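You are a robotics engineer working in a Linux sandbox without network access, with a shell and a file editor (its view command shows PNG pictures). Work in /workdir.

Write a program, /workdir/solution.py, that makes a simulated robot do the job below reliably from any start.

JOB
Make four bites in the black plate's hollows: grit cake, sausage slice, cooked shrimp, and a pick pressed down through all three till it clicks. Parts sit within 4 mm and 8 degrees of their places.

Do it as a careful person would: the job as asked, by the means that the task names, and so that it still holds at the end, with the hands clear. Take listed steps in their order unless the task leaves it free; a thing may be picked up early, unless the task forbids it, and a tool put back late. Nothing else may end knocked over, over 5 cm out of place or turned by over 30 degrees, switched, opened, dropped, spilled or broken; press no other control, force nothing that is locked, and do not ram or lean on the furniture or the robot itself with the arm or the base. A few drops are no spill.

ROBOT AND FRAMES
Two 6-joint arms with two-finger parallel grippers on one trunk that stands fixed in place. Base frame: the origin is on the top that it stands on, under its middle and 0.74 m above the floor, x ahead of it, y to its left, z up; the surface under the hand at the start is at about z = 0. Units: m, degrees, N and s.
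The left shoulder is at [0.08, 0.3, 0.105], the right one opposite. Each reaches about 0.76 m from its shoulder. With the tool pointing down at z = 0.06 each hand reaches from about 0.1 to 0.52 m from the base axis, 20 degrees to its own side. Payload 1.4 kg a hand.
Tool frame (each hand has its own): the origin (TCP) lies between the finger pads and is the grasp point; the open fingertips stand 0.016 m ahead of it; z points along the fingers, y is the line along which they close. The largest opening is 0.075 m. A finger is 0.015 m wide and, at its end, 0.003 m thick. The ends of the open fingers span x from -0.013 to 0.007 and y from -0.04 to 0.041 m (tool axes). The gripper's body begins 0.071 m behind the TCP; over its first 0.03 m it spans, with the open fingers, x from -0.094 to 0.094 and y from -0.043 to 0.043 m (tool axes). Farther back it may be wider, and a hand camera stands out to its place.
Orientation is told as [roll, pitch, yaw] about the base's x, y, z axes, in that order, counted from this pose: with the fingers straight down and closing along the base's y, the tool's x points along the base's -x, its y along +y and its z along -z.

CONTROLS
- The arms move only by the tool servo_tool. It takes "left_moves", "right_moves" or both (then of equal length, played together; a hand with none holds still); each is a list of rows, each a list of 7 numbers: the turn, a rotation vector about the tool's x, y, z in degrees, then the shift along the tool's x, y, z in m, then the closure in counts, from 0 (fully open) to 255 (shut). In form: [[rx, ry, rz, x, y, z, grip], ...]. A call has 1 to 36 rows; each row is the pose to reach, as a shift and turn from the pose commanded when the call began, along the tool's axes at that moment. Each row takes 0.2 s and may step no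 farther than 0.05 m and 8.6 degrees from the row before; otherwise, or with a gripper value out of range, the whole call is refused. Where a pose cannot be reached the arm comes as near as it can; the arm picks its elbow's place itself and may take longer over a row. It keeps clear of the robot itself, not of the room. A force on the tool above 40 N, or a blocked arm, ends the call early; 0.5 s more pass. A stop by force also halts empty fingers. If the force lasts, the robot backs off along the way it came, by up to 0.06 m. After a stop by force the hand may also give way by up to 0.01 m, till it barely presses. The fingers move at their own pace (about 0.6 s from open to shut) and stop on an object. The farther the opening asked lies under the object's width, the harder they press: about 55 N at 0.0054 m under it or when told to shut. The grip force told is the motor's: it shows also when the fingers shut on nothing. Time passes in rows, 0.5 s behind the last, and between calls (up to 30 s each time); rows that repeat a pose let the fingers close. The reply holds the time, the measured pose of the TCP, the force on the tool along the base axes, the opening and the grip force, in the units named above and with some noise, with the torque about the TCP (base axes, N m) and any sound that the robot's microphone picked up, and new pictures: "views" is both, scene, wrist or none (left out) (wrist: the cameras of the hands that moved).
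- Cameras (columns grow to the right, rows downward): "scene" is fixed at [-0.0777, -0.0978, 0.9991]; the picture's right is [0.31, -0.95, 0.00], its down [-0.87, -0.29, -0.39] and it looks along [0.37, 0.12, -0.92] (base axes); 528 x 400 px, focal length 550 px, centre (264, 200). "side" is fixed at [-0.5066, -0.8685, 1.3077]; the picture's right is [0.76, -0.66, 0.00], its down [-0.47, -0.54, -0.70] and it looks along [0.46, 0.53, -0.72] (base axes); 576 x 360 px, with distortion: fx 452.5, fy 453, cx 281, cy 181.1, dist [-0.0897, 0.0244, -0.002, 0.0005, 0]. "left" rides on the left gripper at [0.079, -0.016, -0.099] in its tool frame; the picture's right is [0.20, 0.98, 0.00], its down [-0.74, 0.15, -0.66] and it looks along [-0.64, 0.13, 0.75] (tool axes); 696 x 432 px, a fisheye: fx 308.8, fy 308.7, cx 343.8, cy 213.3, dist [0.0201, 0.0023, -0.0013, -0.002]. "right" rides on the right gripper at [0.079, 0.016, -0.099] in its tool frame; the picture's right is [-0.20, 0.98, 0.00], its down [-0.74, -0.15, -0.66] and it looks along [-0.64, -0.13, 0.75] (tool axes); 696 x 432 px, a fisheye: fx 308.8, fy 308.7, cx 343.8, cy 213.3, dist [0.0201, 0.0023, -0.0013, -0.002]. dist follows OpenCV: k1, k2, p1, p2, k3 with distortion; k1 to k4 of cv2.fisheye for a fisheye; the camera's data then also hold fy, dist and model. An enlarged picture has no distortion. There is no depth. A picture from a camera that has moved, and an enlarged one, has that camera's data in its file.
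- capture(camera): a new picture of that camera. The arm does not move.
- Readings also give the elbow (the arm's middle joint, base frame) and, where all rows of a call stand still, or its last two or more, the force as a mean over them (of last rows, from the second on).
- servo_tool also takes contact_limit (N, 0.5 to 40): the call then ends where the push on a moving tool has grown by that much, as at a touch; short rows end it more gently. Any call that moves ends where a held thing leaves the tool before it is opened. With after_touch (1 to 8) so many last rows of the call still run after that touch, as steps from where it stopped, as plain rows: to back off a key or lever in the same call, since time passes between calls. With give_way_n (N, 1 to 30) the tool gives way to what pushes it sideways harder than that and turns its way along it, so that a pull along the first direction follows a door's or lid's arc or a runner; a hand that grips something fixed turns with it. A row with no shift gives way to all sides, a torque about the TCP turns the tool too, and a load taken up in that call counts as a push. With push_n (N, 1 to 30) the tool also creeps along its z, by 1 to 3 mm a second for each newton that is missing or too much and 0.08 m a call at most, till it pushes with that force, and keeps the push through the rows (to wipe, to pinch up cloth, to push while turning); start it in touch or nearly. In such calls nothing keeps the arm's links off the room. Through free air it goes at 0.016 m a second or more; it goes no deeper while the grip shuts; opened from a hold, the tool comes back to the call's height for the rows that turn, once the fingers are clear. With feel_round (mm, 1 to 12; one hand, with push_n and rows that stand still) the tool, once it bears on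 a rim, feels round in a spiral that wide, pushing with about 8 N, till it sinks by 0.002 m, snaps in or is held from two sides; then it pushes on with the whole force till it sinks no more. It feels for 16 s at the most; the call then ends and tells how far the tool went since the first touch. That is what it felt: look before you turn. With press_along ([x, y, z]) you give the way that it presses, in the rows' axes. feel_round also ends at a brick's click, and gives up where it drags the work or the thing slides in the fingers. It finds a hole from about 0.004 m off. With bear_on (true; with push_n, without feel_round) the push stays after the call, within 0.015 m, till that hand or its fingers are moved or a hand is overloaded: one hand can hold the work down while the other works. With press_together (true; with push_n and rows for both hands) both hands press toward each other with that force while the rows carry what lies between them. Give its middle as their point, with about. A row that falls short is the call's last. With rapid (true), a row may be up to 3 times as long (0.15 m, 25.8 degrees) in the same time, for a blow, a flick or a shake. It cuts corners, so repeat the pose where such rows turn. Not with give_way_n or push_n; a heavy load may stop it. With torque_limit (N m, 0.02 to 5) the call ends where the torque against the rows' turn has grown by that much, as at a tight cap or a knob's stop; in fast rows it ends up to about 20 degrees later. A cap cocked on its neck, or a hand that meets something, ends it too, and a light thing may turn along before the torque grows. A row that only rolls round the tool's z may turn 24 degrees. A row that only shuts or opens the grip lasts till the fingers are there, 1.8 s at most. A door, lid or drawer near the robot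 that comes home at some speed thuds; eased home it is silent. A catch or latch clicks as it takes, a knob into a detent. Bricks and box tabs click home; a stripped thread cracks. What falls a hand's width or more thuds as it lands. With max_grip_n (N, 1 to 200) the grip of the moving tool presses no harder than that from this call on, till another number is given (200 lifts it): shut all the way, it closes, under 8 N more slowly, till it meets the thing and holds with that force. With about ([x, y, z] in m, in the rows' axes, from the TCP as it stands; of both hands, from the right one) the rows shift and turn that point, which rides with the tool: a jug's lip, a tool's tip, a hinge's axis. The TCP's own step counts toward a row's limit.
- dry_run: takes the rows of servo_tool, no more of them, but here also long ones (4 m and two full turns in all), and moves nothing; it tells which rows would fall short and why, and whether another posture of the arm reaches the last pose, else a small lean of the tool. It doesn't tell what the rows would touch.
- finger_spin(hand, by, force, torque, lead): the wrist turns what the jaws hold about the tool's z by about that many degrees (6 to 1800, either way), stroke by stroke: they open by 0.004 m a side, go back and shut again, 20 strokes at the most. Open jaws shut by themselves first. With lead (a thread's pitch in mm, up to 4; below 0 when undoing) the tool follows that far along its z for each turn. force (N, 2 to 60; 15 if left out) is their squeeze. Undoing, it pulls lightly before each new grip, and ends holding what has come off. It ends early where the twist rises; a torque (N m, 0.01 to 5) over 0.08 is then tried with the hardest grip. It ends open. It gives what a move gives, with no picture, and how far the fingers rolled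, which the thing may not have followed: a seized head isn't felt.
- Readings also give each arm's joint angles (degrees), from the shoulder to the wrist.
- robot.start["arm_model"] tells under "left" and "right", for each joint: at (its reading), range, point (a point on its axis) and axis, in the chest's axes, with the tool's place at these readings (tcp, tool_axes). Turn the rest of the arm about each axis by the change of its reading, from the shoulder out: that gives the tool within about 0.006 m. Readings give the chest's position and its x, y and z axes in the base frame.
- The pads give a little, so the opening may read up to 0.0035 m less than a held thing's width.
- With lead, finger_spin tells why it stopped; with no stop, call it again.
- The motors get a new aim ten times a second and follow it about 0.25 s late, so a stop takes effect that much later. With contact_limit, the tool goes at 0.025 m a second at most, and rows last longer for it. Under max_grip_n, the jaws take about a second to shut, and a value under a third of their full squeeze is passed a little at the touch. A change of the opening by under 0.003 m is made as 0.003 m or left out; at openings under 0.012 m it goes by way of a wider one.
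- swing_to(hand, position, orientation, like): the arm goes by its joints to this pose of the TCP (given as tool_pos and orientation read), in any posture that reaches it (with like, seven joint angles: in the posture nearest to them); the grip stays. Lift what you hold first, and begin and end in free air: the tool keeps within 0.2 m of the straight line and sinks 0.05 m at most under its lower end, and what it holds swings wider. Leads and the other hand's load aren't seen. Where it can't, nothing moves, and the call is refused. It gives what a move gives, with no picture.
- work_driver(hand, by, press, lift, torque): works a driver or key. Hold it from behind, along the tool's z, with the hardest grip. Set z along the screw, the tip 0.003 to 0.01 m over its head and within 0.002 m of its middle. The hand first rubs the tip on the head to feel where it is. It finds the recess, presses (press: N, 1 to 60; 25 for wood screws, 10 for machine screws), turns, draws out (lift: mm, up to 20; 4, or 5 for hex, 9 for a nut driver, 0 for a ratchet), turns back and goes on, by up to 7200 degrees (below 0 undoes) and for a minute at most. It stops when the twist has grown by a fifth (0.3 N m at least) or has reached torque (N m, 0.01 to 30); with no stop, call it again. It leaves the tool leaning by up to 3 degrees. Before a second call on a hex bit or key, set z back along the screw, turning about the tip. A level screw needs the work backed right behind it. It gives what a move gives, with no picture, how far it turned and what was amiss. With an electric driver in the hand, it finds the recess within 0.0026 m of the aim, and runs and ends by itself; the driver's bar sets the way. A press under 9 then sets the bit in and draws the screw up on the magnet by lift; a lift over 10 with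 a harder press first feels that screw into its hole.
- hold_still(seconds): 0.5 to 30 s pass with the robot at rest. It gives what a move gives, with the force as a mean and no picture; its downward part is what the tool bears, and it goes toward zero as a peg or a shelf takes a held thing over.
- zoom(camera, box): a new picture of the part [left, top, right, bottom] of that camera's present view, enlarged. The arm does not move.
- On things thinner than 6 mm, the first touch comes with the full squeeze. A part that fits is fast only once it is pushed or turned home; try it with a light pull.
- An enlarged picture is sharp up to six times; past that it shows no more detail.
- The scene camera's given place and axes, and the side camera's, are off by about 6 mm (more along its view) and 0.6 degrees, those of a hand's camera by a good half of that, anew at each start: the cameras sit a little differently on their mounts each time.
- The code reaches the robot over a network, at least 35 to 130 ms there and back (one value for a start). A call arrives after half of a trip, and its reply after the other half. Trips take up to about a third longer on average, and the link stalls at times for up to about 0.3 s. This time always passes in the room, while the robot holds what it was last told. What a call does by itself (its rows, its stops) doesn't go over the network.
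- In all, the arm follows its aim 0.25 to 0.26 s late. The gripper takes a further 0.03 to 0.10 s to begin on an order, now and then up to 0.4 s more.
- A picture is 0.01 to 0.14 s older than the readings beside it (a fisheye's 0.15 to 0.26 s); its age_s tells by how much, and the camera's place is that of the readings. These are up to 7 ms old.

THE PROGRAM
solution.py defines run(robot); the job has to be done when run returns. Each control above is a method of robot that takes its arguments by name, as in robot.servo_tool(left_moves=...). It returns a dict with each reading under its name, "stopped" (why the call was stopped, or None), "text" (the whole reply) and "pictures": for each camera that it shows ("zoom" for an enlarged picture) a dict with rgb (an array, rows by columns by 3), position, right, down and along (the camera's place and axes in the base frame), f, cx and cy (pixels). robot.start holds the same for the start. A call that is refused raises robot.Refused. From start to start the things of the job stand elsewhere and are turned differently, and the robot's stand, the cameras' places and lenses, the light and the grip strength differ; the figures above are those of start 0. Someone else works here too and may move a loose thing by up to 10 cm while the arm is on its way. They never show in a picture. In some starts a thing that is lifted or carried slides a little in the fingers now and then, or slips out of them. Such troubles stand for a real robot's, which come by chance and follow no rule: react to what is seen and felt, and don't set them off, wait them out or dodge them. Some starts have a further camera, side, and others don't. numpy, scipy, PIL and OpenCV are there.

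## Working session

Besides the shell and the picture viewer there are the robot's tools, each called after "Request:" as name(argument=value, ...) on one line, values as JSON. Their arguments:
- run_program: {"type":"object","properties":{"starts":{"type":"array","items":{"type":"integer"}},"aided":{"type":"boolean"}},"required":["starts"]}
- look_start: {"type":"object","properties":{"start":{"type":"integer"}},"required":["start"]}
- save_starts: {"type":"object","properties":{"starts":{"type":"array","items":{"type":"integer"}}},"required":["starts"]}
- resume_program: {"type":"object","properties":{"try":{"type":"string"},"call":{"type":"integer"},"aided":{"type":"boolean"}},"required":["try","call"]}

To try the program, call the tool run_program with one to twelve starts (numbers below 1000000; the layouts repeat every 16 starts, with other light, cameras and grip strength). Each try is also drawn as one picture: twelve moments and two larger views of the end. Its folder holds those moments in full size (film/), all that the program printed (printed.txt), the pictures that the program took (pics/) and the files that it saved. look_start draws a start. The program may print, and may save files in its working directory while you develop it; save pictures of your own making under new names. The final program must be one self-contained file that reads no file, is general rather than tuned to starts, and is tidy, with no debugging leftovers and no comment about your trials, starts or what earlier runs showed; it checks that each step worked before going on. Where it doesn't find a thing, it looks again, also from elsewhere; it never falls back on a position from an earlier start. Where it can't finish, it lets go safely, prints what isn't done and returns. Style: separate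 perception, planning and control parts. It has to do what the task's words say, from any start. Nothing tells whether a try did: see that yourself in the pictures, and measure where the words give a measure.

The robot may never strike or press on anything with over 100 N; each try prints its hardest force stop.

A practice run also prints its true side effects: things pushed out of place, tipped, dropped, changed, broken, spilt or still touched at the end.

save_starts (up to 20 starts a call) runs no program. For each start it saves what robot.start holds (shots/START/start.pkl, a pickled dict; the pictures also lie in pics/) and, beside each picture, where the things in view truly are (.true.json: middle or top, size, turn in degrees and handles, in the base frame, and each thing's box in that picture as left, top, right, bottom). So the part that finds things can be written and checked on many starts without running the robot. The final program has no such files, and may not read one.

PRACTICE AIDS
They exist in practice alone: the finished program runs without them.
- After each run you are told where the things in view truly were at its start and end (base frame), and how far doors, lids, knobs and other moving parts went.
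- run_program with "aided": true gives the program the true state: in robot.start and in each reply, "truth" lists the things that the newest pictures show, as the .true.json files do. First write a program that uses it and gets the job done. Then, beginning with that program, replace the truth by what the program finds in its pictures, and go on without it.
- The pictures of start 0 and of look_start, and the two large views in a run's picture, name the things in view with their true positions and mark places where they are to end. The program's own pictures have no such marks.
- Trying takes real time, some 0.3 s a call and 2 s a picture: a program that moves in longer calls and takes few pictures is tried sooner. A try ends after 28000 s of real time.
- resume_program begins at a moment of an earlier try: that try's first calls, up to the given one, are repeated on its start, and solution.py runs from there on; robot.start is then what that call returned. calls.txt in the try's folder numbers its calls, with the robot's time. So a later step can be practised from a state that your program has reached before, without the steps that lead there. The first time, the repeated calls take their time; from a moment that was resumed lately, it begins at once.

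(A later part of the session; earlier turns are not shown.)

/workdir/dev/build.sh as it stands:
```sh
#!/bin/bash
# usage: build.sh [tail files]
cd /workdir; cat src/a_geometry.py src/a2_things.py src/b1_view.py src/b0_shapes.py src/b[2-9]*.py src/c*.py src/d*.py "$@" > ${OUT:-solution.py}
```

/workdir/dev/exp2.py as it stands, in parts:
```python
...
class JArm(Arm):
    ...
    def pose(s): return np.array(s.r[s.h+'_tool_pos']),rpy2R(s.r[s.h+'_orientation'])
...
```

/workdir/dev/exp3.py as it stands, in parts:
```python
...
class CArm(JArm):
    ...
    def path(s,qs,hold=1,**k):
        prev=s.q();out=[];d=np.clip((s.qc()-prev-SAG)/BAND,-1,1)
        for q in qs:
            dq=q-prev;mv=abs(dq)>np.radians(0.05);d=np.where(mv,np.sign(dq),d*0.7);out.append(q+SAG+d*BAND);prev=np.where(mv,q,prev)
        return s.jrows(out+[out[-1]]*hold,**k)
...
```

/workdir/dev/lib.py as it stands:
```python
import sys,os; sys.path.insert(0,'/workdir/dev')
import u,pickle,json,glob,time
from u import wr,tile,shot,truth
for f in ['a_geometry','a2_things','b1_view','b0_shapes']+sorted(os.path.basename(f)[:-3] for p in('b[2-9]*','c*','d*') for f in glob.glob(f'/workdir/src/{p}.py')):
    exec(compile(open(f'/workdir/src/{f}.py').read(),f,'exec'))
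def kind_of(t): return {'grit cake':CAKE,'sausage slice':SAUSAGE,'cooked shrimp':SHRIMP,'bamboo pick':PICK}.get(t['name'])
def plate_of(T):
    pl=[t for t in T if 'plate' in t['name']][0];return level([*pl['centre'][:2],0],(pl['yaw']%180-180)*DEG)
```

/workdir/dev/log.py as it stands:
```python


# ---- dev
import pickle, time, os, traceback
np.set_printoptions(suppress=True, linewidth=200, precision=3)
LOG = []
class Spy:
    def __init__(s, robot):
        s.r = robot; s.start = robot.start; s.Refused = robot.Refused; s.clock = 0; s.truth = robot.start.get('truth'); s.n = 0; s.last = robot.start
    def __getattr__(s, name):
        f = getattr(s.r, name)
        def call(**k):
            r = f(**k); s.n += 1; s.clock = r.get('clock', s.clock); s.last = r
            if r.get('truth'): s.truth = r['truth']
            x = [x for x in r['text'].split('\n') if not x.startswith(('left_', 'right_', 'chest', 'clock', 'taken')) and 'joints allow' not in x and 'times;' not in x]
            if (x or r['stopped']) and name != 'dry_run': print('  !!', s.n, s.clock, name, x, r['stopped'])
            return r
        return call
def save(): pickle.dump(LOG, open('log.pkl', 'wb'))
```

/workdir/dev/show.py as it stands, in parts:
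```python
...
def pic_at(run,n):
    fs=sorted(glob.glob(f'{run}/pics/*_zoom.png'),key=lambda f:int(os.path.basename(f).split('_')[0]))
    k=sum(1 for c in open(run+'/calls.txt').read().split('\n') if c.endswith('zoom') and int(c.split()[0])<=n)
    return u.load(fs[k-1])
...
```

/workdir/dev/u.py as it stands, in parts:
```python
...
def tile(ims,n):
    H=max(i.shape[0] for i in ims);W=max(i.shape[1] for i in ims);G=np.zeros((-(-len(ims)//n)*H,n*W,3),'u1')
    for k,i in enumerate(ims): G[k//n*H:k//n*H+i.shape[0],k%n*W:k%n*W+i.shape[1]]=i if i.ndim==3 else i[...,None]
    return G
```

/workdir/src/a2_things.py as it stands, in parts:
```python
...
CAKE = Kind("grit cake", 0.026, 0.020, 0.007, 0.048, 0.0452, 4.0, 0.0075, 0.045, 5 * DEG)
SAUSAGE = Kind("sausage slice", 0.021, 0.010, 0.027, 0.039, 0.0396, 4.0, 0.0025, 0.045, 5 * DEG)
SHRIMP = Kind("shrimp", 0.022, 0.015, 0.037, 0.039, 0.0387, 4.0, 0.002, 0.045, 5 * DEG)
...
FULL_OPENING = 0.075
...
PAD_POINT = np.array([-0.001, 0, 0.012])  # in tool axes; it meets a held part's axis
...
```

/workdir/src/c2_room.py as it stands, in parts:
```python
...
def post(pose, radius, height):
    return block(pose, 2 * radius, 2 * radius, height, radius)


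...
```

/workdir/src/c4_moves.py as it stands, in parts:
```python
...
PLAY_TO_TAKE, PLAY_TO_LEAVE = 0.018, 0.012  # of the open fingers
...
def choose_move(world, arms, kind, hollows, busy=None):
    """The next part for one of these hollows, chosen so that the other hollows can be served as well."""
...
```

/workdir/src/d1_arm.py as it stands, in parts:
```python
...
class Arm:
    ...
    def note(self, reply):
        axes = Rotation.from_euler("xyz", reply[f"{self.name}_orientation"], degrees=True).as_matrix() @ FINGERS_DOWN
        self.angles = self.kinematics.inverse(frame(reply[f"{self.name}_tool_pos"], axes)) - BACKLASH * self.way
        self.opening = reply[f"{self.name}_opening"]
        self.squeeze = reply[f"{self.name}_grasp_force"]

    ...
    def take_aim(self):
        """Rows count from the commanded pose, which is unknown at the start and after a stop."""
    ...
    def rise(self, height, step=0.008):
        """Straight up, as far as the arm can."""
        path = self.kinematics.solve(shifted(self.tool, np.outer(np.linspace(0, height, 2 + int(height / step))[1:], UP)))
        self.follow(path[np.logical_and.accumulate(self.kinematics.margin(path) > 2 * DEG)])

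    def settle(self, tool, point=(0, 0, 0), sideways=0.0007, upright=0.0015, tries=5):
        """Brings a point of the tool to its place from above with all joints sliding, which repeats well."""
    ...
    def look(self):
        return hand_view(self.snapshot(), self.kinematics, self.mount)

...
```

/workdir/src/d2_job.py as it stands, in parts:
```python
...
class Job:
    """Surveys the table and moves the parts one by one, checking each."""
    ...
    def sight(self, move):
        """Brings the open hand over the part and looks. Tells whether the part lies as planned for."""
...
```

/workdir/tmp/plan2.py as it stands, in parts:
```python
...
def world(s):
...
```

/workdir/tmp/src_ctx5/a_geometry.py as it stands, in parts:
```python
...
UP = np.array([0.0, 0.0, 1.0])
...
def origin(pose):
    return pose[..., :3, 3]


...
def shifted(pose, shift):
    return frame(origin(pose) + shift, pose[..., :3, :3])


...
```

Request:
run_program(starts=[1,2,3,5], aided=true)

```text
start 1: the program ran to its end; ended at 331 s after 301 calls; force stops 0; side effects: bite cake0 broken; bite cake3 is still touched; picture: runs/023_start1/film.png
truly, at the start (base frame, m): long stoneware plate middle [0.271, -0.075, 0.006], turned -92.0 degrees; grit cake middle [0.065, 0.146, 0.01], turned -45.0 degrees; sausage slice middle [0.392, 0.276, 0.005], turned -129.0 degrees; cooked shrimp middle [0.406, 0.034, 0.011], turned -75.0 degrees; grit cake middle [0.284, 0.254, 0.01], turned 34.0 degrees; sausage slice middle [0.477, 0.253, 0.005], turned -11.0 degrees; cooked shrimp middle [0.415, -0.044, 0.011], turned 15.0 degrees; grit cake middle [0.405, 0.159, 0.01], turned 113.0 degrees; sausage slice middle [0.13, -0.066, 0.005], turned -106.0 degrees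; cooked shrimp middle [0.421, -0.12, 0.011], turned 130.0 degrees; grit cake middle [0.137, 0.037, 0.01], turned -50.0 degrees; sausage slice middle [0.137, -0.161, 0.005], turned -157.0 degrees; cooked shrimp middle [0.428, -0.198, 0.011], turned -155.0 degrees; bamboo pick middle [0.245, -0.339, 0.044], turned -98.0 degrees; bamboo pick middle [0.291, -0.345, 0.044], turned -98.0 degrees; bamboo pick middle [0.337, -0.352, 0.044], turned -98.0 degrees
truly, at the end (base frame, m): long stoneware plate middle [0.271, -0.075, 0.006], turned -92.0 degrees; grit cake middle [0.017, 0.595, 0.01], turned 104.0 degrees; sausage slice middle [0.392, 0.276, 0.005], turned -129.0 degrees; cooked shrimp middle [0.406, 0.034, 0.011], turned -75.0 degrees; grit cake middle [0.03, 0.578, 0.03], turned -153.0 degrees; sausage slice middle [0.477, 0.253, 0.005], turned -11.0 degrees; cooked shrimp middle [0.415, -0.044, 0.011], turned 15.0 degrees; grit cake middle [0.275, 0.043, 0.017], turned 32.0 degrees; sausage slice middle [0.13, -0.066, 0.005], turned -106.0 degrees; cooked shrimp middle [0.421, -0.12, 0.011], turned 130.0 degrees; grit cake middle [0.0, -0.59, 0.206], turned 154.0 degrees; sausage slice middle [0.137, -0.161, 0.005], turned -157.0 degrees; cooked shrimp middle [0.428, -0.198, 0.011], turned -155.0 degrees; bamboo pick middle [0.245, -0.339, 0.044], turned -98.0 degrees; bamboo pick middle [0.291, -0.345, 0.044], turned -98.0 degrees; bamboo pick middle [0.337, -0.352, 0.044], turned -98.0 degrees
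Setback: the right hand's views of the plate do not agree.
  !! 159 167.6 servo_tool ['stopped in row 4 (right hand): the held thing left the tool; the commanded pose is now the measured one'] stopped in row 4 (right hand): the held thing left the tool; the commanded pose is now the measured one
Setback: the right arm stopped: stopped in row 4 (right hand): the held thing left the tool; the commanded pose is now the measured one.
Setback: a grit cake is no longer where it was seen.
  !! 221 228.6 servo_tool ['stopped in row 6 (left hand): the held thing left the tool; the commanded pose is now the measured one'] stopped in row 6 (left hand): the held thing left the tool; the commanded pose is now the measured one
Setback: the left arm stopped: stopped in row 6 (left hand): the held thing left the tool; the commanded pose is now the measured one.
  !! 246 251.1 servo_tool ['heard: thud'] None
  !! 276 306.2 servo_tool ['stopped in row 4 (left hand): the held thing left the tool; the commanded pose is now the measured one'] stopped in row 4 (left hand): the held thing left the tool; the commanded pose is now the measured one
Setback: the left arm stopped: stopped in row 4 (left hand): the held thing left the tool; the commanded pose is now the measured one.
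  !! 299 326.2 servo_tool ['heard: thud'] None
Setback: a grit cake is no longer where it was seen.
Bite 1: not done, it lacks: sausage slice, shrimp, pick.
Bite 2: not done, it lacks: grit cake, sausage slice, shrimp, pick.
Bite 3: not done, it lacks: grit cake, sausage slice, shrimp, pick.
Bite 4: not done, it lacks: grit cake, sausage slice, shrimp, pick.
calls 301 clock 330.5 real 374 cpu 55

start 2: the program ran to its end; ended at 330 s after 249 calls; force stops 1, the hardest at 40 N; side effects: bite cake2 is still touched; picture: runs/023_start2/film.png
truly, at the start (base frame, m): long stoneware plate middle [0.306, 0.217, 0.006], turned 85.0 degrees; grit cake middle [0.326, 0.456, 0.01], turned -145.0 degrees; sausage slice middle [0.413, 0.502, 0.005], turned 13.0 degrees; cooked shrimp middle [0.441, 0.272, 0.011], turned -74.0 degrees; grit cake middle [0.108, 0.49, 0.01], turned -94.0 degrees; sausage slice middle [0.501, 0.574, 0.005], turned 38.0 degrees; cooked shrimp middle [0.45, 0.194, 0.011], turned 16.0 degrees; grit cake middle [0.162, 0.168, 0.01], turned 36.0 degrees; sausage slice middle [0.16, 0.247, 0.005], turned 80.0 degrees; cooked shrimp middle [0.458, 0.118, 0.011], turned 131.0 degrees; grit cake middle [0.159, 0.343, 0.01], turned 119.0 degrees; sausage slice middle [0.249, -0.028, 0.005], turned 10.0 degrees; cooked shrimp middle [0.466, 0.04, 0.011], turned -154.0 degrees; bamboo pick middle [0.381, -0.082, 0.044], turned -89.0 degrees; bamboo pick middle [0.427, -0.081, 0.044], turned -89.0 degrees; bamboo pick middle [0.473, -0.08, 0.044], turned -89.0 degrees
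truly, at the end (base frame, m): long stoneware plate middle [0.306, 0.217, 0.006], turned 85.0 degrees; grit cake middle [0.018, 0.589, 0.01], turned -112.0 degrees; sausage slice middle [0.413, 0.502, 0.005], turned 13.0 degrees; cooked shrimp middle [0.441, 0.272, 0.011], turned -74.0 degrees; grit cake middle [0.008, 0.595, 0.03], turned 171.0 degrees; sausage slice middle [0.501, 0.574, 0.005], turned 38.0 degrees; cooked shrimp middle [0.45, 0.194, 0.011], turned 16.0 degrees; grit cake middle [0.011, 0.574, 0.204], turned -25.0 degrees; sausage slice middle [0.16, 0.247, 0.005], turned 80.0 degrees; cooked shrimp middle [0.458, 0.118, 0.011], turned 131.0 degrees; grit cake middle [0.159, 0.343, 0.01], turned 119.0 degrees; sausage slice middle [0.249, -0.028, 0.005], turned 10.0 degrees; cooked shrimp middle [0.466, 0.04, 0.011], turned -154.0 degrees; bamboo pick middle [0.381, -0.082, 0.044], turned -89.0 degrees; bamboo pick middle [0.427, -0.081, 0.044], turned -89.0 degrees; bamboo pick middle [0.473, -0.08, 0.044], turned -89.0 degrees
e readings are from after the stop); the commanded pose is now the measured one'] stopped in row 3 (left hand): the force on the tool passed its limit at 40 N (the readings are from after the stop); the commanded pose is now the measured one
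Setback: the left arm stopped: stopped in row 3 (left hand): the force on the tool passed its limit at 40 N (the readings are from after the stop); the commanded pose is now the measured one.
  !! 179 231.4 swing_to ['stops so far: 1, the hardest at 40 N'] None
  !! 180 234.4 servo_tool ['stops so far: 1, the hardest at 40 N'] None
  !! 181 236.8 servo_tool ['stops so far: 1, the hardest at 40 N'] None
  !! 198 250.0 servo_tool ['stops so far: 1, the hardest at 40 N'] None
Setback: a grit cake is no longer where it was seen.
  !! 200 252.8 servo_tool ['stops so far: 1, the hardest at 40 N'] None
  !! 201 260.1 servo_tool ['stops so far: 1, the hardest at 40 N'] None
  !! 218 269.4 servo_tool ['stops so far: 1, the hardest at 40 N'] None
  !! 225 275.9 servo_tool ['stops so far: 1, the hardest at 40 N'] None
  !! 228 282.1 servo_tool ['stops so far: 1, the hardest at 40 N'] None
  !! 231 292.9 servo_tool ['stops so far: 1, the hardest at 40 N'] None
  !! 235 298.6 servo_tool ['stops so far: 1, the hardest at 40 N'] None
  !! 238 305.7 servo_tool ['stops so far: 1, the hardest at 40 N'] None
  !! 239 309.5 servo_tool ['stops so far: 1, the hardest at 40 N'] None
  !! 243 317.1 servo_tool ['stops so far: 1, the hardest at 40 N'] None
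  !! 245 319.7 servo_tool ['stops so far: 1, the hardest at 40 N'] None
  !! 246 321.7 servo_tool ['stops so far: 1, the hardest at 40 N'] None
  !! 247 324.4 servo_tool ['stops so far: 1, the hardest at 40 N', 'stopped in row 6 (left hand): the held thing left the tool; the commanded pose is now the measured one'] stopped in row 6 (left hand): the held thing left the tool; the commanded pose is now the measured one
Setback: the left arm stopped: stopped in row 6 (left hand): the held thing left the tool; the commanded pose is now the measured one.
  !! 248 325.4 swing_to ['stops so far: 1, the hardest at 40 N'] None
  !! 249 330.4 servo_tool ['stops so far: 1, the hardest at 40 N'] None
Bite 1: not done, it lacks: grit cake, sausage slice, shrimp, pick.
Bite 2: not done, it lacks: grit cake, sausage slice, shrimp, pick.
Bite 3: not done, it lacks: grit cake, sausage slice, shrimp, pick.
Bite 4: not done, it lacks: grit cake, sausage slice, shrimp, pick.
calls 249 clock 330.4 real 316 cpu 77

start 3: the program ran to its end; ended at 361 s after 282 calls; force stops 0; side effects: bite cake2 is still touched; picture: runs/023_start3/film.png
truly, at the start (base frame, m): long stoneware plate middle [0.197, 0.023, 0.006], turned -87.0 degrees; grit cake middle [0.339, 0.359, 0.01], turned 1.0 degrees; sausage slice middle [0.496, 0.322, 0.005], turned 147.0 degrees; cooked shrimp middle [0.329, 0.157, 0.011], turned -72.0 degrees; grit cake middle [0.189, 0.343, 0.01], turned -121.0 degrees; sausage slice middle [0.187, 0.238, 0.005], turned -35.0 degrees; cooked shrimp middle [0.341, 0.08, 0.011], turned 18.0 degrees; grit cake middle [0.068, 0.135, 0.01], turned -108.0 degrees; sausage slice middle [0.086, 0.049, 0.005], turned -150.0 degrees; cooked shrimp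 middle [0.35, 0.004, 0.011], turned 133.0 degrees; grit cake middle [0.317, 0.462, 0.01], turned 35.0 degrees; sausage slice middle [0.007, -0.095, 0.005], turned 85.0 degrees; cooked shrimp middle [0.36, -0.074, 0.011], turned -152.0 degrees; bamboo pick middle [0.229, -0.247, 0.044], turned -68.0 degrees; bamboo pick middle [0.272, -0.229, 0.044], turned -68.0 degrees; bamboo pick middle [0.315, -0.212, 0.044], turned -68.0 degrees
truly, at the end (base frame, m): long stoneware plate middle [0.197, 0.023, 0.006], turned -87.0 degrees; grit cake middle [-0.094, 0.589, 0.026], turned 3.0 degrees; sausage slice middle [0.496, 0.322, 0.005], turned 147.0 degrees; cooked shrimp middle [0.329, 0.157, 0.011], turned -72.0 degrees; grit cake middle [0.189, 0.343, 0.01], turned -121.0 degrees; sausage slice middle [0.187, 0.238, 0.005], turned -35.0 degrees; cooked shrimp middle [0.341, 0.08, 0.011], turned 18.0 degrees; grit cake middle [0.016, 0.581, 0.208], turned -140.0 degrees; sausage slice middle [0.086, 0.049, 0.005], turned -150.0 degrees; cooked shrimp middle [0.35, 0.004, 0.011], turned 133.0 degrees; grit cake middle [0.317, 0.462, 0.01], turned 35.0 degrees; sausage slice middle [0.007, -0.095, 0.005], turned 85.0 degrees; cooked shrimp middle [0.36, -0.074, 0.011], turned -152.0 degrees; bamboo pick middle [0.229, -0.247, 0.044], turned -68.0 degrees; bamboo pick middle [0.272, -0.229, 0.044], turned -68.0 degrees; bamboo pick middle [0.315, -0.212, 0.044], turned -68.0 degrees
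  !! 102 131.5 servo_tool ['stopped in row 5 (left hand): the held thing left the tool; the commanded pose is now the measured one'] stopped in row 5 (left hand): the held thing left the tool; the commanded pose is now the measured one
Setback: the left arm stopped: stopped in row 5 (left hand): the held thing left the tool; the commanded pose is now the measured one.
  !! 125 152.3 servo_tool ['heard: thud'] None
  !! 129 159.1 servo_tool ['stopped in row 5 (left hand): the held thing left the tool; the commanded pose is now the measured one'] stopped in row 5 (left hand): the held thing left the tool; the commanded pose is now the measured one
Setback: the left arm stopped: stopped in row 5 (left hand): the held thing left the tool; the commanded pose is now the measured one.
  !! 151 182.4 servo_tool ['heard: thud'] None
Setback: a grit cake is no longer where it was seen.
  !! 200 254.1 servo_tool ['stopped in row 5 (left hand): the held thing left the tool; the commanded pose is now the measured one'] stopped in row 5 (left hand): the held thing left the tool; the commanded pose is now the measured one
Setback: the left arm stopped: stopped in row 5 (left hand): the held thing left the tool; the commanded pose is now the measured one.
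  !! 223 270.3 servo_tool ['heard: thud'] None
Setback: a grit cake is no longer where it was seen.
  !! 280 356.6 servo_tool ['stopped in row 6 (left hand): the held thing left the tool; the commanded pose is now the measured one'] stopped in row 6 (left hand): the held thing left the tool; the commanded pose is now the measured one
Setback: the left arm stopped: stopped in row 6 (left hand): the held thing left the tool; the commanded pose is now the measured one.
Bite 1: not done, it lacks: grit cake, sausage slice, shrimp, pick.
Bite 2: not done, it lacks: grit cake, sausage slice, shrimp, pick.
Bite 3: not done, it lacks: grit cake, sausage slice, shrimp, pick.
Bite 4: not done, it lacks: grit cake, sausage slice, shrimp, pick.
calls 282 clock 360.5 real 362 cpu 93

start 5: the program ran to its end; ended at 326 s after 269 calls; force stops 0; side effects: bite cake2 on the floor; bite cake1 is still touched; picture: runs/023_start5/film.png
truly, at the start (base frame, m): long stoneware plate middle [0.312, 0.075, 0.006], turned -94.0 degrees; grit cake middle [0.478, 0.521, 0.01], turned 174.0 degrees; sausage slice middle [0.158, 0.228, 0.005], turned -21.0 degrees; cooked shrimp middle [0.438, 0.217, 0.011], turned -80.0 degrees; grit cake middle [0.301, 0.412, 0.01], turned 65.0 degrees; sausage slice middle [0.486, 0.404, 0.005], turned 121.0 degrees; cooked shrimp middle [0.438, 0.14, 0.011], turned 10.0 degrees; grit cake middle [0.398, 0.388, 0.01], turned -44.0 degrees; sausage slice middle [0.202, -0.014, 0.005], turned 130.0 degrees; cooked shrimp middle [0.437, 0.063, 0.011], turned 125.0 degrees; grit cake middle [0.192, 0.356, 0.01], turned 161.0 degrees; sausage slice middle [0.543, -0.212, 0.005], turned -157.0 degrees; cooked shrimp middle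 [0.436, -0.016, 0.011], turned -160.0 degrees; bamboo pick middle [0.331, -0.147, 0.044], turned -106.0 degrees; bamboo pick middle [0.375, -0.16, 0.044], turned -106.0 degrees; bamboo pick middle [0.419, -0.173, 0.044], turned -106.0 degrees
truly, at the end (base frame, m): long stoneware plate middle [0.312, 0.075, 0.006], turned -94.0 degrees; grit cake middle [0.478, 0.521, 0.01], turned 174.0 degrees; sausage slice middle [0.158, 0.228, 0.005], turned -21.0 degrees; cooked shrimp middle [0.438, 0.217, 0.011], turned -80.0 degrees; grit cake middle [0.005, 0.587, 0.209], turned 151.0 degrees; sausage slice middle [0.486, 0.404, 0.005], turned 121.0 degrees; cooked shrimp middle [0.438, 0.14, 0.011], turned 10.0 degrees; grit cake middle [-0.293, 0.594, -0.73], turned 60.0 degrees; sausage slice middle [0.202, -0.014, 0.005], turned 130.0 degrees; cooked shrimp middle [0.437, 0.063, 0.011], turned 125.0 degrees; grit cake middle [0.007, 0.565, 0.026], turned -174.0 degrees; sausage slice middle [0.543, -0.212, 0.005], turned -157.0 degrees; cooked shrimp middle [0.436, -0.016, 0.011], turned -160.0 degrees; bamboo pick middle [0.331, -0.147, 0.044], turned -106.0 degrees; bamboo pick middle [0.375, -0.16, 0.044], turned -106.0 degrees; bamboo pick middle [0.419, -0.173, 0.044], turned -106.0 degrees
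  !! 102 136.8 servo_tool ['stopped in row 6 (left hand): the held thing left the tool; the commanded pose is now the measured one'] stopped in row 6 (left hand): the held thing left the tool; the commanded pose is now the measured one
Setback: the left arm stopped: stopped in row 6 (left hand): the held thing left the tool; the commanded pose is now the measured one.
  !! 128 158.9 servo_tool ['heard: thud'] None
  !! 134 170.1 servo_tool ['stopped in row 4 (left hand): the held thing left the tool; the commanded pose is now the measured one'] stopped in row 4 (left hand): the held thing left the tool; the commanded pose is now the measured one
Setback: the left arm stopped: stopped in row 4 (left hand): the held thing left the tool; the commanded pose is now the measured one.
  !! 159 192.3 servo_tool ['heard: thud, thud'] None
Setback: a grit cake is no longer where it was seen.
  !! 209 266.1 servo_tool ['stopped in row 5 (left hand): the held thing left the tool; the commanded pose is now the measured one'] stopped in row 5 (left hand): the held thing left the tool; the commanded pose is now the measured one
Setback: the left arm stopped: stopped in row 5 (left hand): the held thing left the tool; the commanded pose is now the measured one.
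  !! 234 284.3 servo_tool ['heard: thud'] None
  !! 238 291.6 servo_tool ['stopped in row 6 (left hand): the held thing left the tool; the commanded pose is now the measured one'] stopped in row 6 (left hand): the held thing left the tool; the commanded pose is now the measured one
Setback: the left arm stopped: stopped in row 6 (left hand): the held thing left the tool; the commanded pose is now the measured one.
  !! 261 311.1 servo_tool ['heard: thud'] None
  !! 267 321.1 servo_tool ['stopped in row 4 (left hand): the held thing left the tool; the commanded pose is now the measured one'] stopped in row 4 (left hand): the held thing left the tool; the commanded pose is now the measured one
Setback: the left arm stopped: stopped in row 4 (left hand): the held thing left the tool; the commanded pose is now the measured one.
Bite 1: not done, it lacks: grit cake, sausage slice, shrimp, pick.
Bite 2: not done, it lacks: grit cake, sausage slice, shrimp, pick.
Bite 3: not done, it lacks: grit cake, sausage slice, shrimp, pick.
Bite 4: not done, it lacks: grit cake, sausage slice, shrimp, pick.
calls 269 clock 325.6 real 309 cpu 66
```

```bash
cd /workdir && for r in 023_start1 023_start3; do grep -vE "measure|aim-read" runs/$r/trace.txt | cut -c1-140 | head -32; done; grep -B8 -A2 "force on the tool" runs/023_start2/trace.txt | cut -c1-150 | head -30
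```

```text
27 13 survey plate [0.265 -0.087 0.000] -92.0 card [0.482 -0.060 0.000] [4, 3, 4, 4] spots 12
43 50 calib [23.2 20.4 2.9 5.5 6.5 11.7 16.0] plate d [0.7 3.5 0.0 0.0 0.0 -0.5] off [-0.0 0.8 0.0 -0.5 -1.1 2.0]
43 50 SETBACK the right hand's views of the plate do not agree
66 50 survey plate [0.265 -0.087 0.000] -92.0 card [0.482 -0.060 0.000] [4, 3, 4, 4] spots 12
82 90 calib [1.6 1.3 1.3 1.4 1.7 1.0 1.5] plate d [3.0 10.0 0.0 0.0 0.0 -0.4] off [-0.0 0.4 0.5 -0.9 -0.4 -0.6]
99 126 calib [1.6 1.2 1.7 1.3 1.3 1.0 2.9] plate d [-3.4 12.9 0.0 0.0 0.0 0.2] off [-0.0 0.3 0.6 2.8 1.4 1.7]
152 148 MOVE grit cake right [0.131 0.024 -0.001] -> 3 cost 0.1 lean 0
156 161   settle [1.0 0.9 1.5 0.3 -0.3 -0.1] calls 2
158 165   settle [-0.2 -0.8 0.5 -0.1 -0.1 -0.1] calls 2
184 178 survey plate [0.265 -0.087 0.000] -92.0 card [0.482 -0.060 0.000] [4, 4, 4, 4] spots 12
184 178 MOVE grit cake left [0.277 0.241 -0.001] -> 0 cost 0.0 lean 7
186 190 SETBACK a grit cake is no longer where it was seen
210 197 survey plate [0.265 -0.087 0.000] -91.9 card [0.482 -0.060 0.000] [4, 4, 4, 4] spots 12
210 197 MOVE grit cake left [0.059 0.132 -0.001] -> 1 cost 0.0 lean 7
215 216   settle [-0.6 -1.3 0.4 0.0 -0.2 -0.5] calls 3
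220 226   settle [-0.3 -1.7 -0.2 -0.2 -0.3 -0.4] calls 5
220 226      angles [-86 -23 130 64 2 44]
245 240 survey plate [0.265 -0.087 0.000] -92.0 card [0.482 -0.060 0.000] [4, 4, 4, 4] spots 12
245 240 MOVE grit cake left [0.396 0.147 -0.001] -> 0 cost 0.1 lean 0
251 260   settle [-0.9 1.3 2.0 0.0 -0.1 -0.2] calls 4
251 260      angles [-19 31 74 73 -2 28]
256 270   settle [-0.2 -0.1 1.1 -0.4 -0.2 -0.2] calls 5
256 270      angles [-19 31 74 72 -2 28]
257 273   shut 0.0462 3.4 N
259 275   held grit d(tool) [0.4 0.4 2.3 0.0 -0.0 -0.0] sup 0.91 tilt 0.6 grip 4.0 vs true [-1.0 0.1 -1.6] tilt 0
261 279   held grit d(tool) [-0.0 -0.0 0.0 0.0 -0.0 0.0] sup 0.91 tilt 0.8 grip 4.0 vs true [0.7 0.3 -2.2] tilt 1
261 279   plate d [0.3 -0.7 0.5 -0.0 -0.0 0.0] sup 0.90
266 289   settle [-1.2 0.4 -0.5 -0.1 0.0 0.0] calls 5
266 289      angles [-54 24 80 73 -2 -21]
267 291   settle [-0.2 -0.1 -0.1 -0.1 -0.1 0.0] calls 1
271 296   plate d [-0.9 0.7 -0.8 0.0 0.0 -0.1] sup 0.93
271 296 PLACED grit cake 0 [-1.1 -0.7 7.1] 
25 13 survey plate [0.196 0.033 -0.000] -86.6 card [0.443 0.058 0.000] [3, 3, 4, 4] spots 10
42 52 calib [1.2 0.9 0.8 1.3 1.5 2.2 1.5] plate d [-5.1 -10.6 0.0 0.0 0.0 -0.5] off [0.0 0.1 0.3 2.9 -1.0 0.7]
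59 90 calib [0.7 1.4 1.1 1.3 1.2 2.2 1.4] plate d [-2.4 -6.5 0.0 0.0 0.0 0.4] off [0.0 -0.3 0.2 1.8 1.5 -0.8]
96 110 MOVE grit cake left [0.337 0.370 0.000] -> 3 cost 0.0 lean 7
100 127   settle [0.5 -0.9 1.4 -0.0 -0.1 -0.0] calls 1
101 129   settle [0.2 -0.7 -0.0 -0.0 -0.0 -0.4] calls 1
124 140 survey plate [0.196 0.033 -0.000] -86.6 card [0.443 0.058 0.000] [4, 4, 4, 4] spots 10
124 140 MOVE grit cake left [0.066 0.144 0.000] -> 1 cost 0.0 lean 7
127 155   settle [0.3 -1.9 1.3 -0.5 -0.0 0.2] calls 1
128 157   settle [0.3 0.4 -0.6 0.1 0.0 -0.1] calls 1
150 170 survey plate [0.196 0.033 -0.000] -86.6 card [0.443 0.058 0.000] [4, 4, 4, 4] spots 10
150 170 MOVE grit cake left [0.337 0.369 -0.001] -> 3 cost 0.1 lean 7
152 182 SETBACK a grit cake is no longer where it was seen
173 191 survey plate [0.196 0.033 -0.000] -86.6 card [0.443 0.058 0.000] [3, 4, 4, 4] spots 12
195 239 MOVE grit cake left [0.016 0.621 -0.002] -> 3 cost 0.0 lean 7
198 249   settle [0.4 0.6 1.1 0.1 -0.1 -0.2] calls 1
199 251   settle [0.2 -0.1 -0.3 0.1 -0.1 -0.2] calls 1
222 261 survey plate [0.196 0.033 -0.000] -86.6 card [0.443 0.058 0.000] [4, 4, 4, 4] spots 12
222 261 MOVE grit cake left [0.015 0.620 -0.000] -> 3 cost 0.1 lean 7
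224 270 SETBACK a grit cake is no longer where it was seen
245 276 survey plate [0.196 0.033 -0.000] -86.6 card [0.443 0.058 0.000] [3, 4, 4, 4] spots 12
274 337 MOVE grit cake left [0.021 0.469 -0.000] -> 3 cost 0.0 lean 7
277 350   settle [0.9 -1.2 -0.6 -0.3 -0.2 -0.4] calls 1
279 354   settle [-0.6 0.4 0.2 0.0 0.0 -0.4] calls 2
168 220   measure shri [0.457 0.118 0.004] d [1.5 -0.0 0.0 -0.8] sup 0.91 cand 0.74 vs true [1.6 0.3 0.0] tilt 0 yaw 0
169 220   measure saus [0.415 0.504 0.000] d [1.1 0.4 0.0 0.0] sup 0.78 cand 0.70 vs true [-0.5 2.5 0.0] tilt 0
170 220   measure saus [0.503 0.577 0.000] d [1.0 0.5 0.0 -0.0] sup 0.82 cand 0.70 vs true [-0.7 2.9 0.0] tilt 0
171 220   measure shri [0.441 0.274 0.004] d [0.8 -0.4 0.2 -1.9] sup 0.91 cand 0.67 vs true [-0.1 1.4 0.2] tilt 0 yaw 0
172 220   measure shri [0.465 0.041 0.004] d [0.9 0.0 0.2 1.6] sup 0.91 cand 0.67 vs true [1.5 0.7 0.2] tilt 0 yaw -0
175 220 survey plate [0.305 0.219 0.000] -95.0 card [0.543 0.201 0.000] [4, 4, 4, 4] spots 12
175 220 MOVE grit cake left [-0.034 0.581 -0.001] -> 0 cost 0.1 lean 7
177 229   measure grit [-0.035 0.582 -0.000] d [-0.3 1.0 0.8 -0.0] sup 0.87 cand 0.91 vs true [-2.3 1.0 -0.1] tilt 0
178 231 SETBACK the left arm stopped: stopped in row 3 (left hand): the force on the tool passed its limit at 40 N (the readings are from after the st
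183 237   measure saus [0.247 -0.025 0.000] d [-0.4 0.1 0.4 -0.0] sup 0.84 cand 1.00 vs true [-0.3 -1.2 0.4] tilt 0
184 237   measure grit [-0.035 0.580 -0.001] d [1.4 -0.0 -0.8 0.0] sup 0.81 cand 0.98 vs true [-1.2 0.7 -0.8] tilt 0
```

```bash
cd /workdir && grep -hE "aim-read|angles|calls [45]" runs/023_start1/trace.txt | cut -c1-170 | head -30; OMP_NUM_THREADS=1 python - <<'E'
import sys; sys.path.insert(0,"/workdir/dev")
from show import *
run='runs/023_start2';ims=[pic_at(run,177)['rgb']]
fs=sorted(glob.glob('runs/023_start1/pics/*_zoom.png'),key=lambda f:int(os.path.basename(f).split('_')[0]))
ims+=[pic_at('runs/023_start1',n)['rgb'] for n in range(29,43,2)]
wr('tmp/a.png',tile([cv2.resize(i,(340,340)) for i in ims],4))
E
```

```text
220 226   settle [-0.3 -1.7 -0.2 -0.2 -0.3 -0.4] calls 5
220 226      angles [-86 -23 130 64 2 44]
220 226      aim-read [-1.25 0.80 -0.01 -0.48 0.85 0.30] goal-read [-0.64 0.30 0.04 -0.31 0.30 0.35] way [-1 1 1 -1 1 -1] F [1.0 0.5 1.3]
220 226      aim-read [-1.16 0.75 0.06 -0.50 0.76 0.30] goal-read [-0.46 0.22 0.07 -0.33 0.23 0.37] way [-1 1 1 -1 1 -1] F [-0.2 0.5 1.8]
220 226      aim-read [-1.47 0.99 -0.16 -0.37 0.88 0.15] goal-read [-0.73 0.46 -0.18 -0.18 0.35 0.24] way [-1 1 1 -1 1 -1] F [0.8 -0.2 2.1]
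220 226      aim-read [-1.03 0.81 -0.24 -0.50 0.59 0.08] goal-read [-0.19 0.26 -0.24 -0.34 0.06 0.18] way [-1 1 1 -1 1 -1] F [1.1 -1.9 1.2]
220 226      aim-read [-1.26 0.72 -0.22 -0.50 0.80 -0.04] goal-read [-0.43 0.19 -0.10 -0.35 0.25 0.02] way [-1 1 1 -1 1 -1] F [2.1 1.1 1.1]
251 260   settle [-0.9 1.3 2.0 0.0 -0.1 -0.2] calls 4
251 260      angles [-19 31 74 73 -2 28]
251 260      aim-read [0.43 -0.39 0.35 0.39 -1.37 -0.19] goal-read [0.03 0.18 0.52 -0.19 -0.82 -0.12] way [1 -1 1 1 -1 -1] F [4.4 -3.0 1.9]
251 260      aim-read [0.34 -0.97 0.12 0.68 -0.41 -0.32] goal-read [0.06 -0.54 0.10 0.07 0.32 -0.19] way [1 -1 1 1 -1 -1] F [8.7 -4.0 -0.4]
251 260      aim-read [0.34 -0.98 0.55 0.77 -0.67 -0.20] goal-read [-0.00 -0.44 0.63 0.15 -0.05 -0.11] way [1 -1 1 1 -1 -1] F [5.5 -1.6 0.2]
251 260      aim-read [0.42 -0.91 0.21 0.81 -0.63 -0.47] goal-read [0.10 -0.42 0.18 0.19 0.04 -0.32] way [1 -1 1 1 -1 -1] F [5.1 -1.8 0.4]
256 270   settle [-0.2 -0.1 1.1 -0.4 -0.2 -0.2] calls 5
256 270      angles [-19 31 74 72 -2 28]
256 270      aim-read [0.65 -0.96 0.25 0.79 -0.95 -0.55] goal-read [0.29 -0.43 0.25 0.16 -0.33 -0.40] way [1 -1 1 1 -1 -1] F [4.5 -1.5 -0.3]
256 270      aim-read [0.57 -0.94 0.50 0.61 -0.90 -0.50] goal-read [0.13 -0.37 0.52 -0.03 -0.28 -0.34] way [1 -1 1 1 -1 -1] F [3.7 -2.9 -0.3]
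256 270      aim-read [0.41 -1.07 0.44 0.69 -0.69 -0.30] goal-read [-0.02 -0.52 0.38 0.03 -0.04 -0.09] way [1 -1 1 1 -1 -1] F [4.9 -2.0 -0.1]
256 270      aim-read [0.38 -1.19 0.40 0.53 -0.64 -0.45] goal-read [-0.02 -0.59 0.35 -0.17 0.00 -0.30] way [1 -1 1 1 -1 -1] F [2.1 -2.2 -0.9]
256 270      aim-read [0.47 -1.12 0.35 0.49 -0.85 -0.37] goal-read [0.07 -0.41 0.35 -0.27 -0.27 -0.29] way [1 -1 1 1 -1 -1] F [4.1 -0.9 -0.5]
266 289   settle [-1.2 0.4 -0.5 -0.1 0.0 0.0] calls 5
266 289      angles [-54 24 80 73 -2 -21]
266 289      aim-read [-0.45 -0.75 0.10 -0.35 0.82 -0.53] goal-read [0.41 0.03 0.13 -0.20 0.22 -0.49] way [-1 -1 1 -1 1 -1] F [3.3 -4.1 -0.2]
266 289      aim-read [-0.47 -1.08 0.54 -0.42 0.61 -0.53] goal-read [0.16 -0.31 0.51 -0.16 -0.05 -0.24] way [-1 -1 1 -1 1 -1] F [4.0 -4.2 0.3]
266 289      aim-read [-0.40 -0.99 0.09 -0.32 0.68 -0.65] goal-read [0.15 -0.25 -0.03 -0.03 0.04 -0.23] way [-1 -1 1 -1 1 -1] F [3.1 -3.2 0.0]
266 289      aim-read [-0.56 -1.05 0.46 -0.55 0.97 -0.31] goal-read [-0.08 -0.24 0.41 -0.25 0.25 0.10] way [-1 -1 1 -1 1 -1] F [3.0 -3.5 0.6]
266 289      aim-read [-0.54 -1.05 0.57 -0.60 0.66 -0.38] goal-read [-0.08 -0.25 0.47 -0.28 -0.07 0.09] way [-1 -1 1 -1 1 -1] F [3.9 -3.5 -0.3]
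```

View /workdir/tmp/a.png

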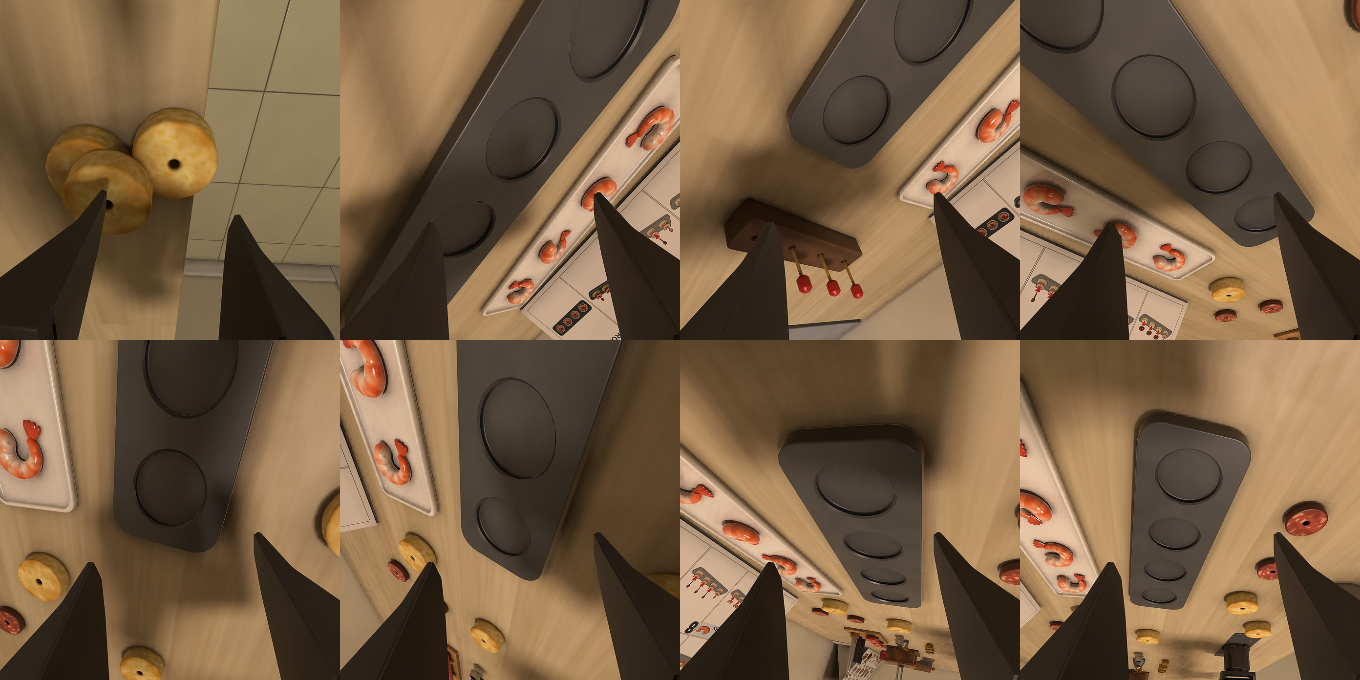

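```bash
cd /workdir && sed -i "s/and 'times;' not in x/and 'times;' not in x and 'stops so far' not in x and not x.startswith('stopped in')/" dev/log.py && cat > tmp/gripx.py <<'E'

def _build(self):
    def rows(arm,cl,**o):
        if arm.aim is None: arm.take_aim()
        r=self.robot.servo_tool(**{arm.name+'_moves':[[0,0,0,0,0,0,int(c)] for c in cl]},**o);arm.note(r);arm.closure=int(cl[-1])
        if r['stopped']: arm.aim=None
        return '%.1f/%.1f%s'%(arm.opening*1e3,arm.squeeze,'!' if r['stopped'] else '')
    C=lambda o:(FULL_OPENING-o)/FULL_OPENING*255
    for kind,forces in((CAKE,(0,0,8,14)),(SAUSAGE,(0,0,10,20)),(SHRIMP,(0,0,10,20))):
        for k,F in enumerate(forces):
            for _ in range(3):
                move=choose_move(self.world,self.arms,kind,(0,1,2,3),self.busy)
                if self.sight(move): break
            arm,part=move.arm,move.part;tool=part.pose@move.grip
            for h in(0.005,0): arm.settle(shifted(tool,h*UP),PAD_POINT,0.0015,0.0015)
            print(kind.name,origin(part.pose).round(2),'test',k,F)
            op=C(kind.width+PLAY_TO_TAKE)
            if F: print('  ',[rows(arm,[255],max_grip_n=F) for _ in range(4)]);rows(arm,[op]*2)
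            elif k==0:
                for lim in(1.5,2,2,2.5,2.5,3):
                    print('  shut',lim,[rows(arm,[255],max_grip_n=lim) for _ in range(5)]);rows(arm,[op]*2)
            else:
                for lim in(200,200,7,7):
                    print('  step',lim,[rows(arm,[C(kind.pinch+d) for d in(0.0105,0.007,0.0035,0,0)],max_grip_n=lim)]+[rows(arm,[C(kind.pinch)]) for _ in range(3)]);rows(arm,[op]*2)
            arm.rise(0.05);arm.look();self.world.loose.remove(part);self.world.stands.append(post(part.pose,kind.radius,kind.height))
Job.build=_build
E
dev/build.sh dev/log.py dev/trace.py tmp/gripx.py
```

```text
(no output)
```

Request:
run_program(starts=[0], aided=true)

```text
start 0: the program ran to its end; ended at 567 s after 430 calls; force stops 0; side effects: none; picture: runs/024_start0/film.png
truly, at the start (base frame, m): long stoneware plate middle [0.274, 0.011, 0.006], turned -92.0 degrees; grit cake middle [0.212, 0.391, 0.01], turned 170.0 degrees; sausage slice middle [0.097, 0.176, 0.005], turned -150.0 degrees; cooked shrimp middle [0.407, 0.193, 0.011], turned -83.0 degrees; grit cake middle [0.114, 0.072, 0.01], turned 99.0 degrees; sausage slice middle [0.378, 0.432, 0.005], turned -38.0 degrees; cooked shrimp middle [0.404, 0.115, 0.011], turned 7.0 degrees; grit cake middle [0.249, 0.272, 0.01], turned -54.0 degrees; sausage slice middle [0.161, -0.103, 0.005], turned -109.0 degrees; cooked shrimp middle [0.399, 0.039, 0.011], turned 122.0 degrees; grit cake middle [-0.003, 0.154, 0.01], turned -169.0 degrees; sausage slice middle [0.157, -0.295, 0.005], turned -13.0 degrees; cooked shrimp middle [0.393, -0.04, 0.011], turned -163.0 degrees; bamboo pick middle [0.245, -0.213, 0.044], turned -123.0 degrees; bamboo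 pick middle [0.283, -0.238, 0.044], turned -123.0 degrees; bamboo pick middle [0.322, -0.263, 0.044], turned -123.0 degrees
truly, at the end (base frame, m): long stoneware plate middle [0.283, 0.062, 0.006], turned -92.0 degrees; grit cake middle [0.211, 0.389, 0.01], turned 171.0 degrees; sausage slice middle [0.097, 0.175, 0.005], turned -150.0 degrees; cooked shrimp middle [0.407, 0.193, 0.011], turned -83.0 degrees; grit cake middle [0.114, 0.071, 0.01], turned 95.0 degrees; sausage slice middle [0.377, 0.433, 0.005], turned -38.0 degrees; cooked shrimp middle [0.404, 0.115, 0.011], turned 7.0 degrees; grit cake middle [0.249, 0.272, 0.01], turned -55.0 degrees; sausage slice middle [0.161, -0.103, 0.005], turned -110.0 degrees; cooked shrimp middle [0.399, 0.039, 0.011], turned 122.0 degrees; grit cake middle [-0.003, 0.155, 0.01], turned -171.0 degrees; sausage slice middle [0.156, -0.295, 0.005], turned -14.0 degrees; cooked shrimp middle [0.393, -0.04, 0.011], turned -163.0 degrees; bamboo pick middle [0.245, -0.213, 0.044], turned -123.0 degrees; bamboo pick middle [0.283, -0.238, 0.044], turned -123.0 degrees; bamboo pick middle [0.322, -0.263, 0.044], turned -123.0 degrees
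44.9/2.9!', '44.9/3.7', '44.9/3.2', '44.9/3.6']
  step 7 ['44.9/3.2', '44.6/2.6', '44.9/3.8', '44.9/2.5']
  step 7 ['45.5/3.1', '45.9/3.3', '45.5/2.7', '45.5/3.2']
grit cake [ 0.01  0.15 -0.  ] test 2 8
   ['43.9/4.3', '40.6/10.2', '40.6/9.5', '40.6/10.3']
grit cake [0.22 0.39 0.  ] test 3 14
   ['45.2/11.8', '41.3/8.5', '41.3/8.8', '41.3/8.2']
sausage slice [ 0.39  0.43 -0.  ] test 0 0
  shut 1.5 ['38.9/7.9', '38.6/7.9', '38.9/5.7', '39.3/5.7', '39.3/6.0']
  shut 2 ['38.9/9.1', '38.6/7.7', '38.9/6.5', '38.9/5.9', '38.9/6.0']
  shut 2 ['38.9/8.8', '38.6/6.4', '38.9/5.8', '38.9/6.5', '38.9/6.9']
  shut 2.5 ['39.3/4.7', '39.3/5.6', '39.3/5.7', '39.3/5.4', '39.3/5.6']
  shut 2.5 ['39.9/3.5', '39.9/3.4', '39.9/3.5', '39.9/3.1', '39.9/3.6']
  shut 3 ['39.3/5.9', '39.3/5.7', '39.3/6.1', '39.3/5.0', '39.3/5.2']
sausage slice [ 0.17 -0.11 -0.  ] test 1 0
  step 200 ['38.3/5.1', '38.3/5.4', '38.3/5.4', '38.3/4.9']
  step 200 ['39.6/1.2', '39.6/1.4', '39.6/1.5', '39.6/1.7']
  step 7 ['40.6/0.0', '40.6/0.1', '40.6/0.0', '40.6/0.1']
  step 7 ['40.6/0.1', '40.6/0.1', '40.6/0.0', '40.6/0.1']
sausage slice [ 0.11  0.17 -0.  ] test 2 10
   ['38.6/9.1', '38.6/9.6', '38.6/9.1', '38.6/8.8']
sausage slice [ 0.16 -0.3  -0.  ] test 3 20
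   ['36.3/15.3', '36.0/16.6', '36.0/16.2', '36.0/16.3']
  !! 419 555.6 servo_tool ["right hand out of reach, approached as far as the arm can: row 6 (row 6: the arm would meet the robot's body; short by 0.009 m and 0.0 degrees)"] None
Setback: the right arm stopped: out of reach.
  !! 421 557.1 servo_tool ["right hand out of reach, approached as far as the arm can: row 1 (row 1: the arm would meet the robot's body; short by 0.007 m and 1.0 degrees)"] None
Setback: the right arm stopped: out of reach.
  !! 423 559.0 servo_tool ["right hand out of reach, approached as far as the arm can: row 1 (row 1: the arm would meet the robot's body; short by 0.011 m and 1.0 degrees)"] None
Setback: the right arm stopped: out of reach.
  !! 425 560.9 servo_tool ["right hand out of reach, approached as far as the arm can: row 1 (row 1: the arm would meet the robot's body; short by 0.01 m and 1.0 degrees)"] None
Setback: the right arm stopped: out of reach.
Bite 1: not done, it lacks: grit cake, sausage slice, shrimp, pick.
Bite 2: not done, it lacks: grit cake, sausage slice, shrimp, pick.
Bite 3: not done, it lacks: grit cake, sausage slice, shrimp, pick.
Bite 4: not done, it lacks: grit cake, sausage slice, shrimp, pick.
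calls 427 clock 566.7 real 398 cpu 48
```

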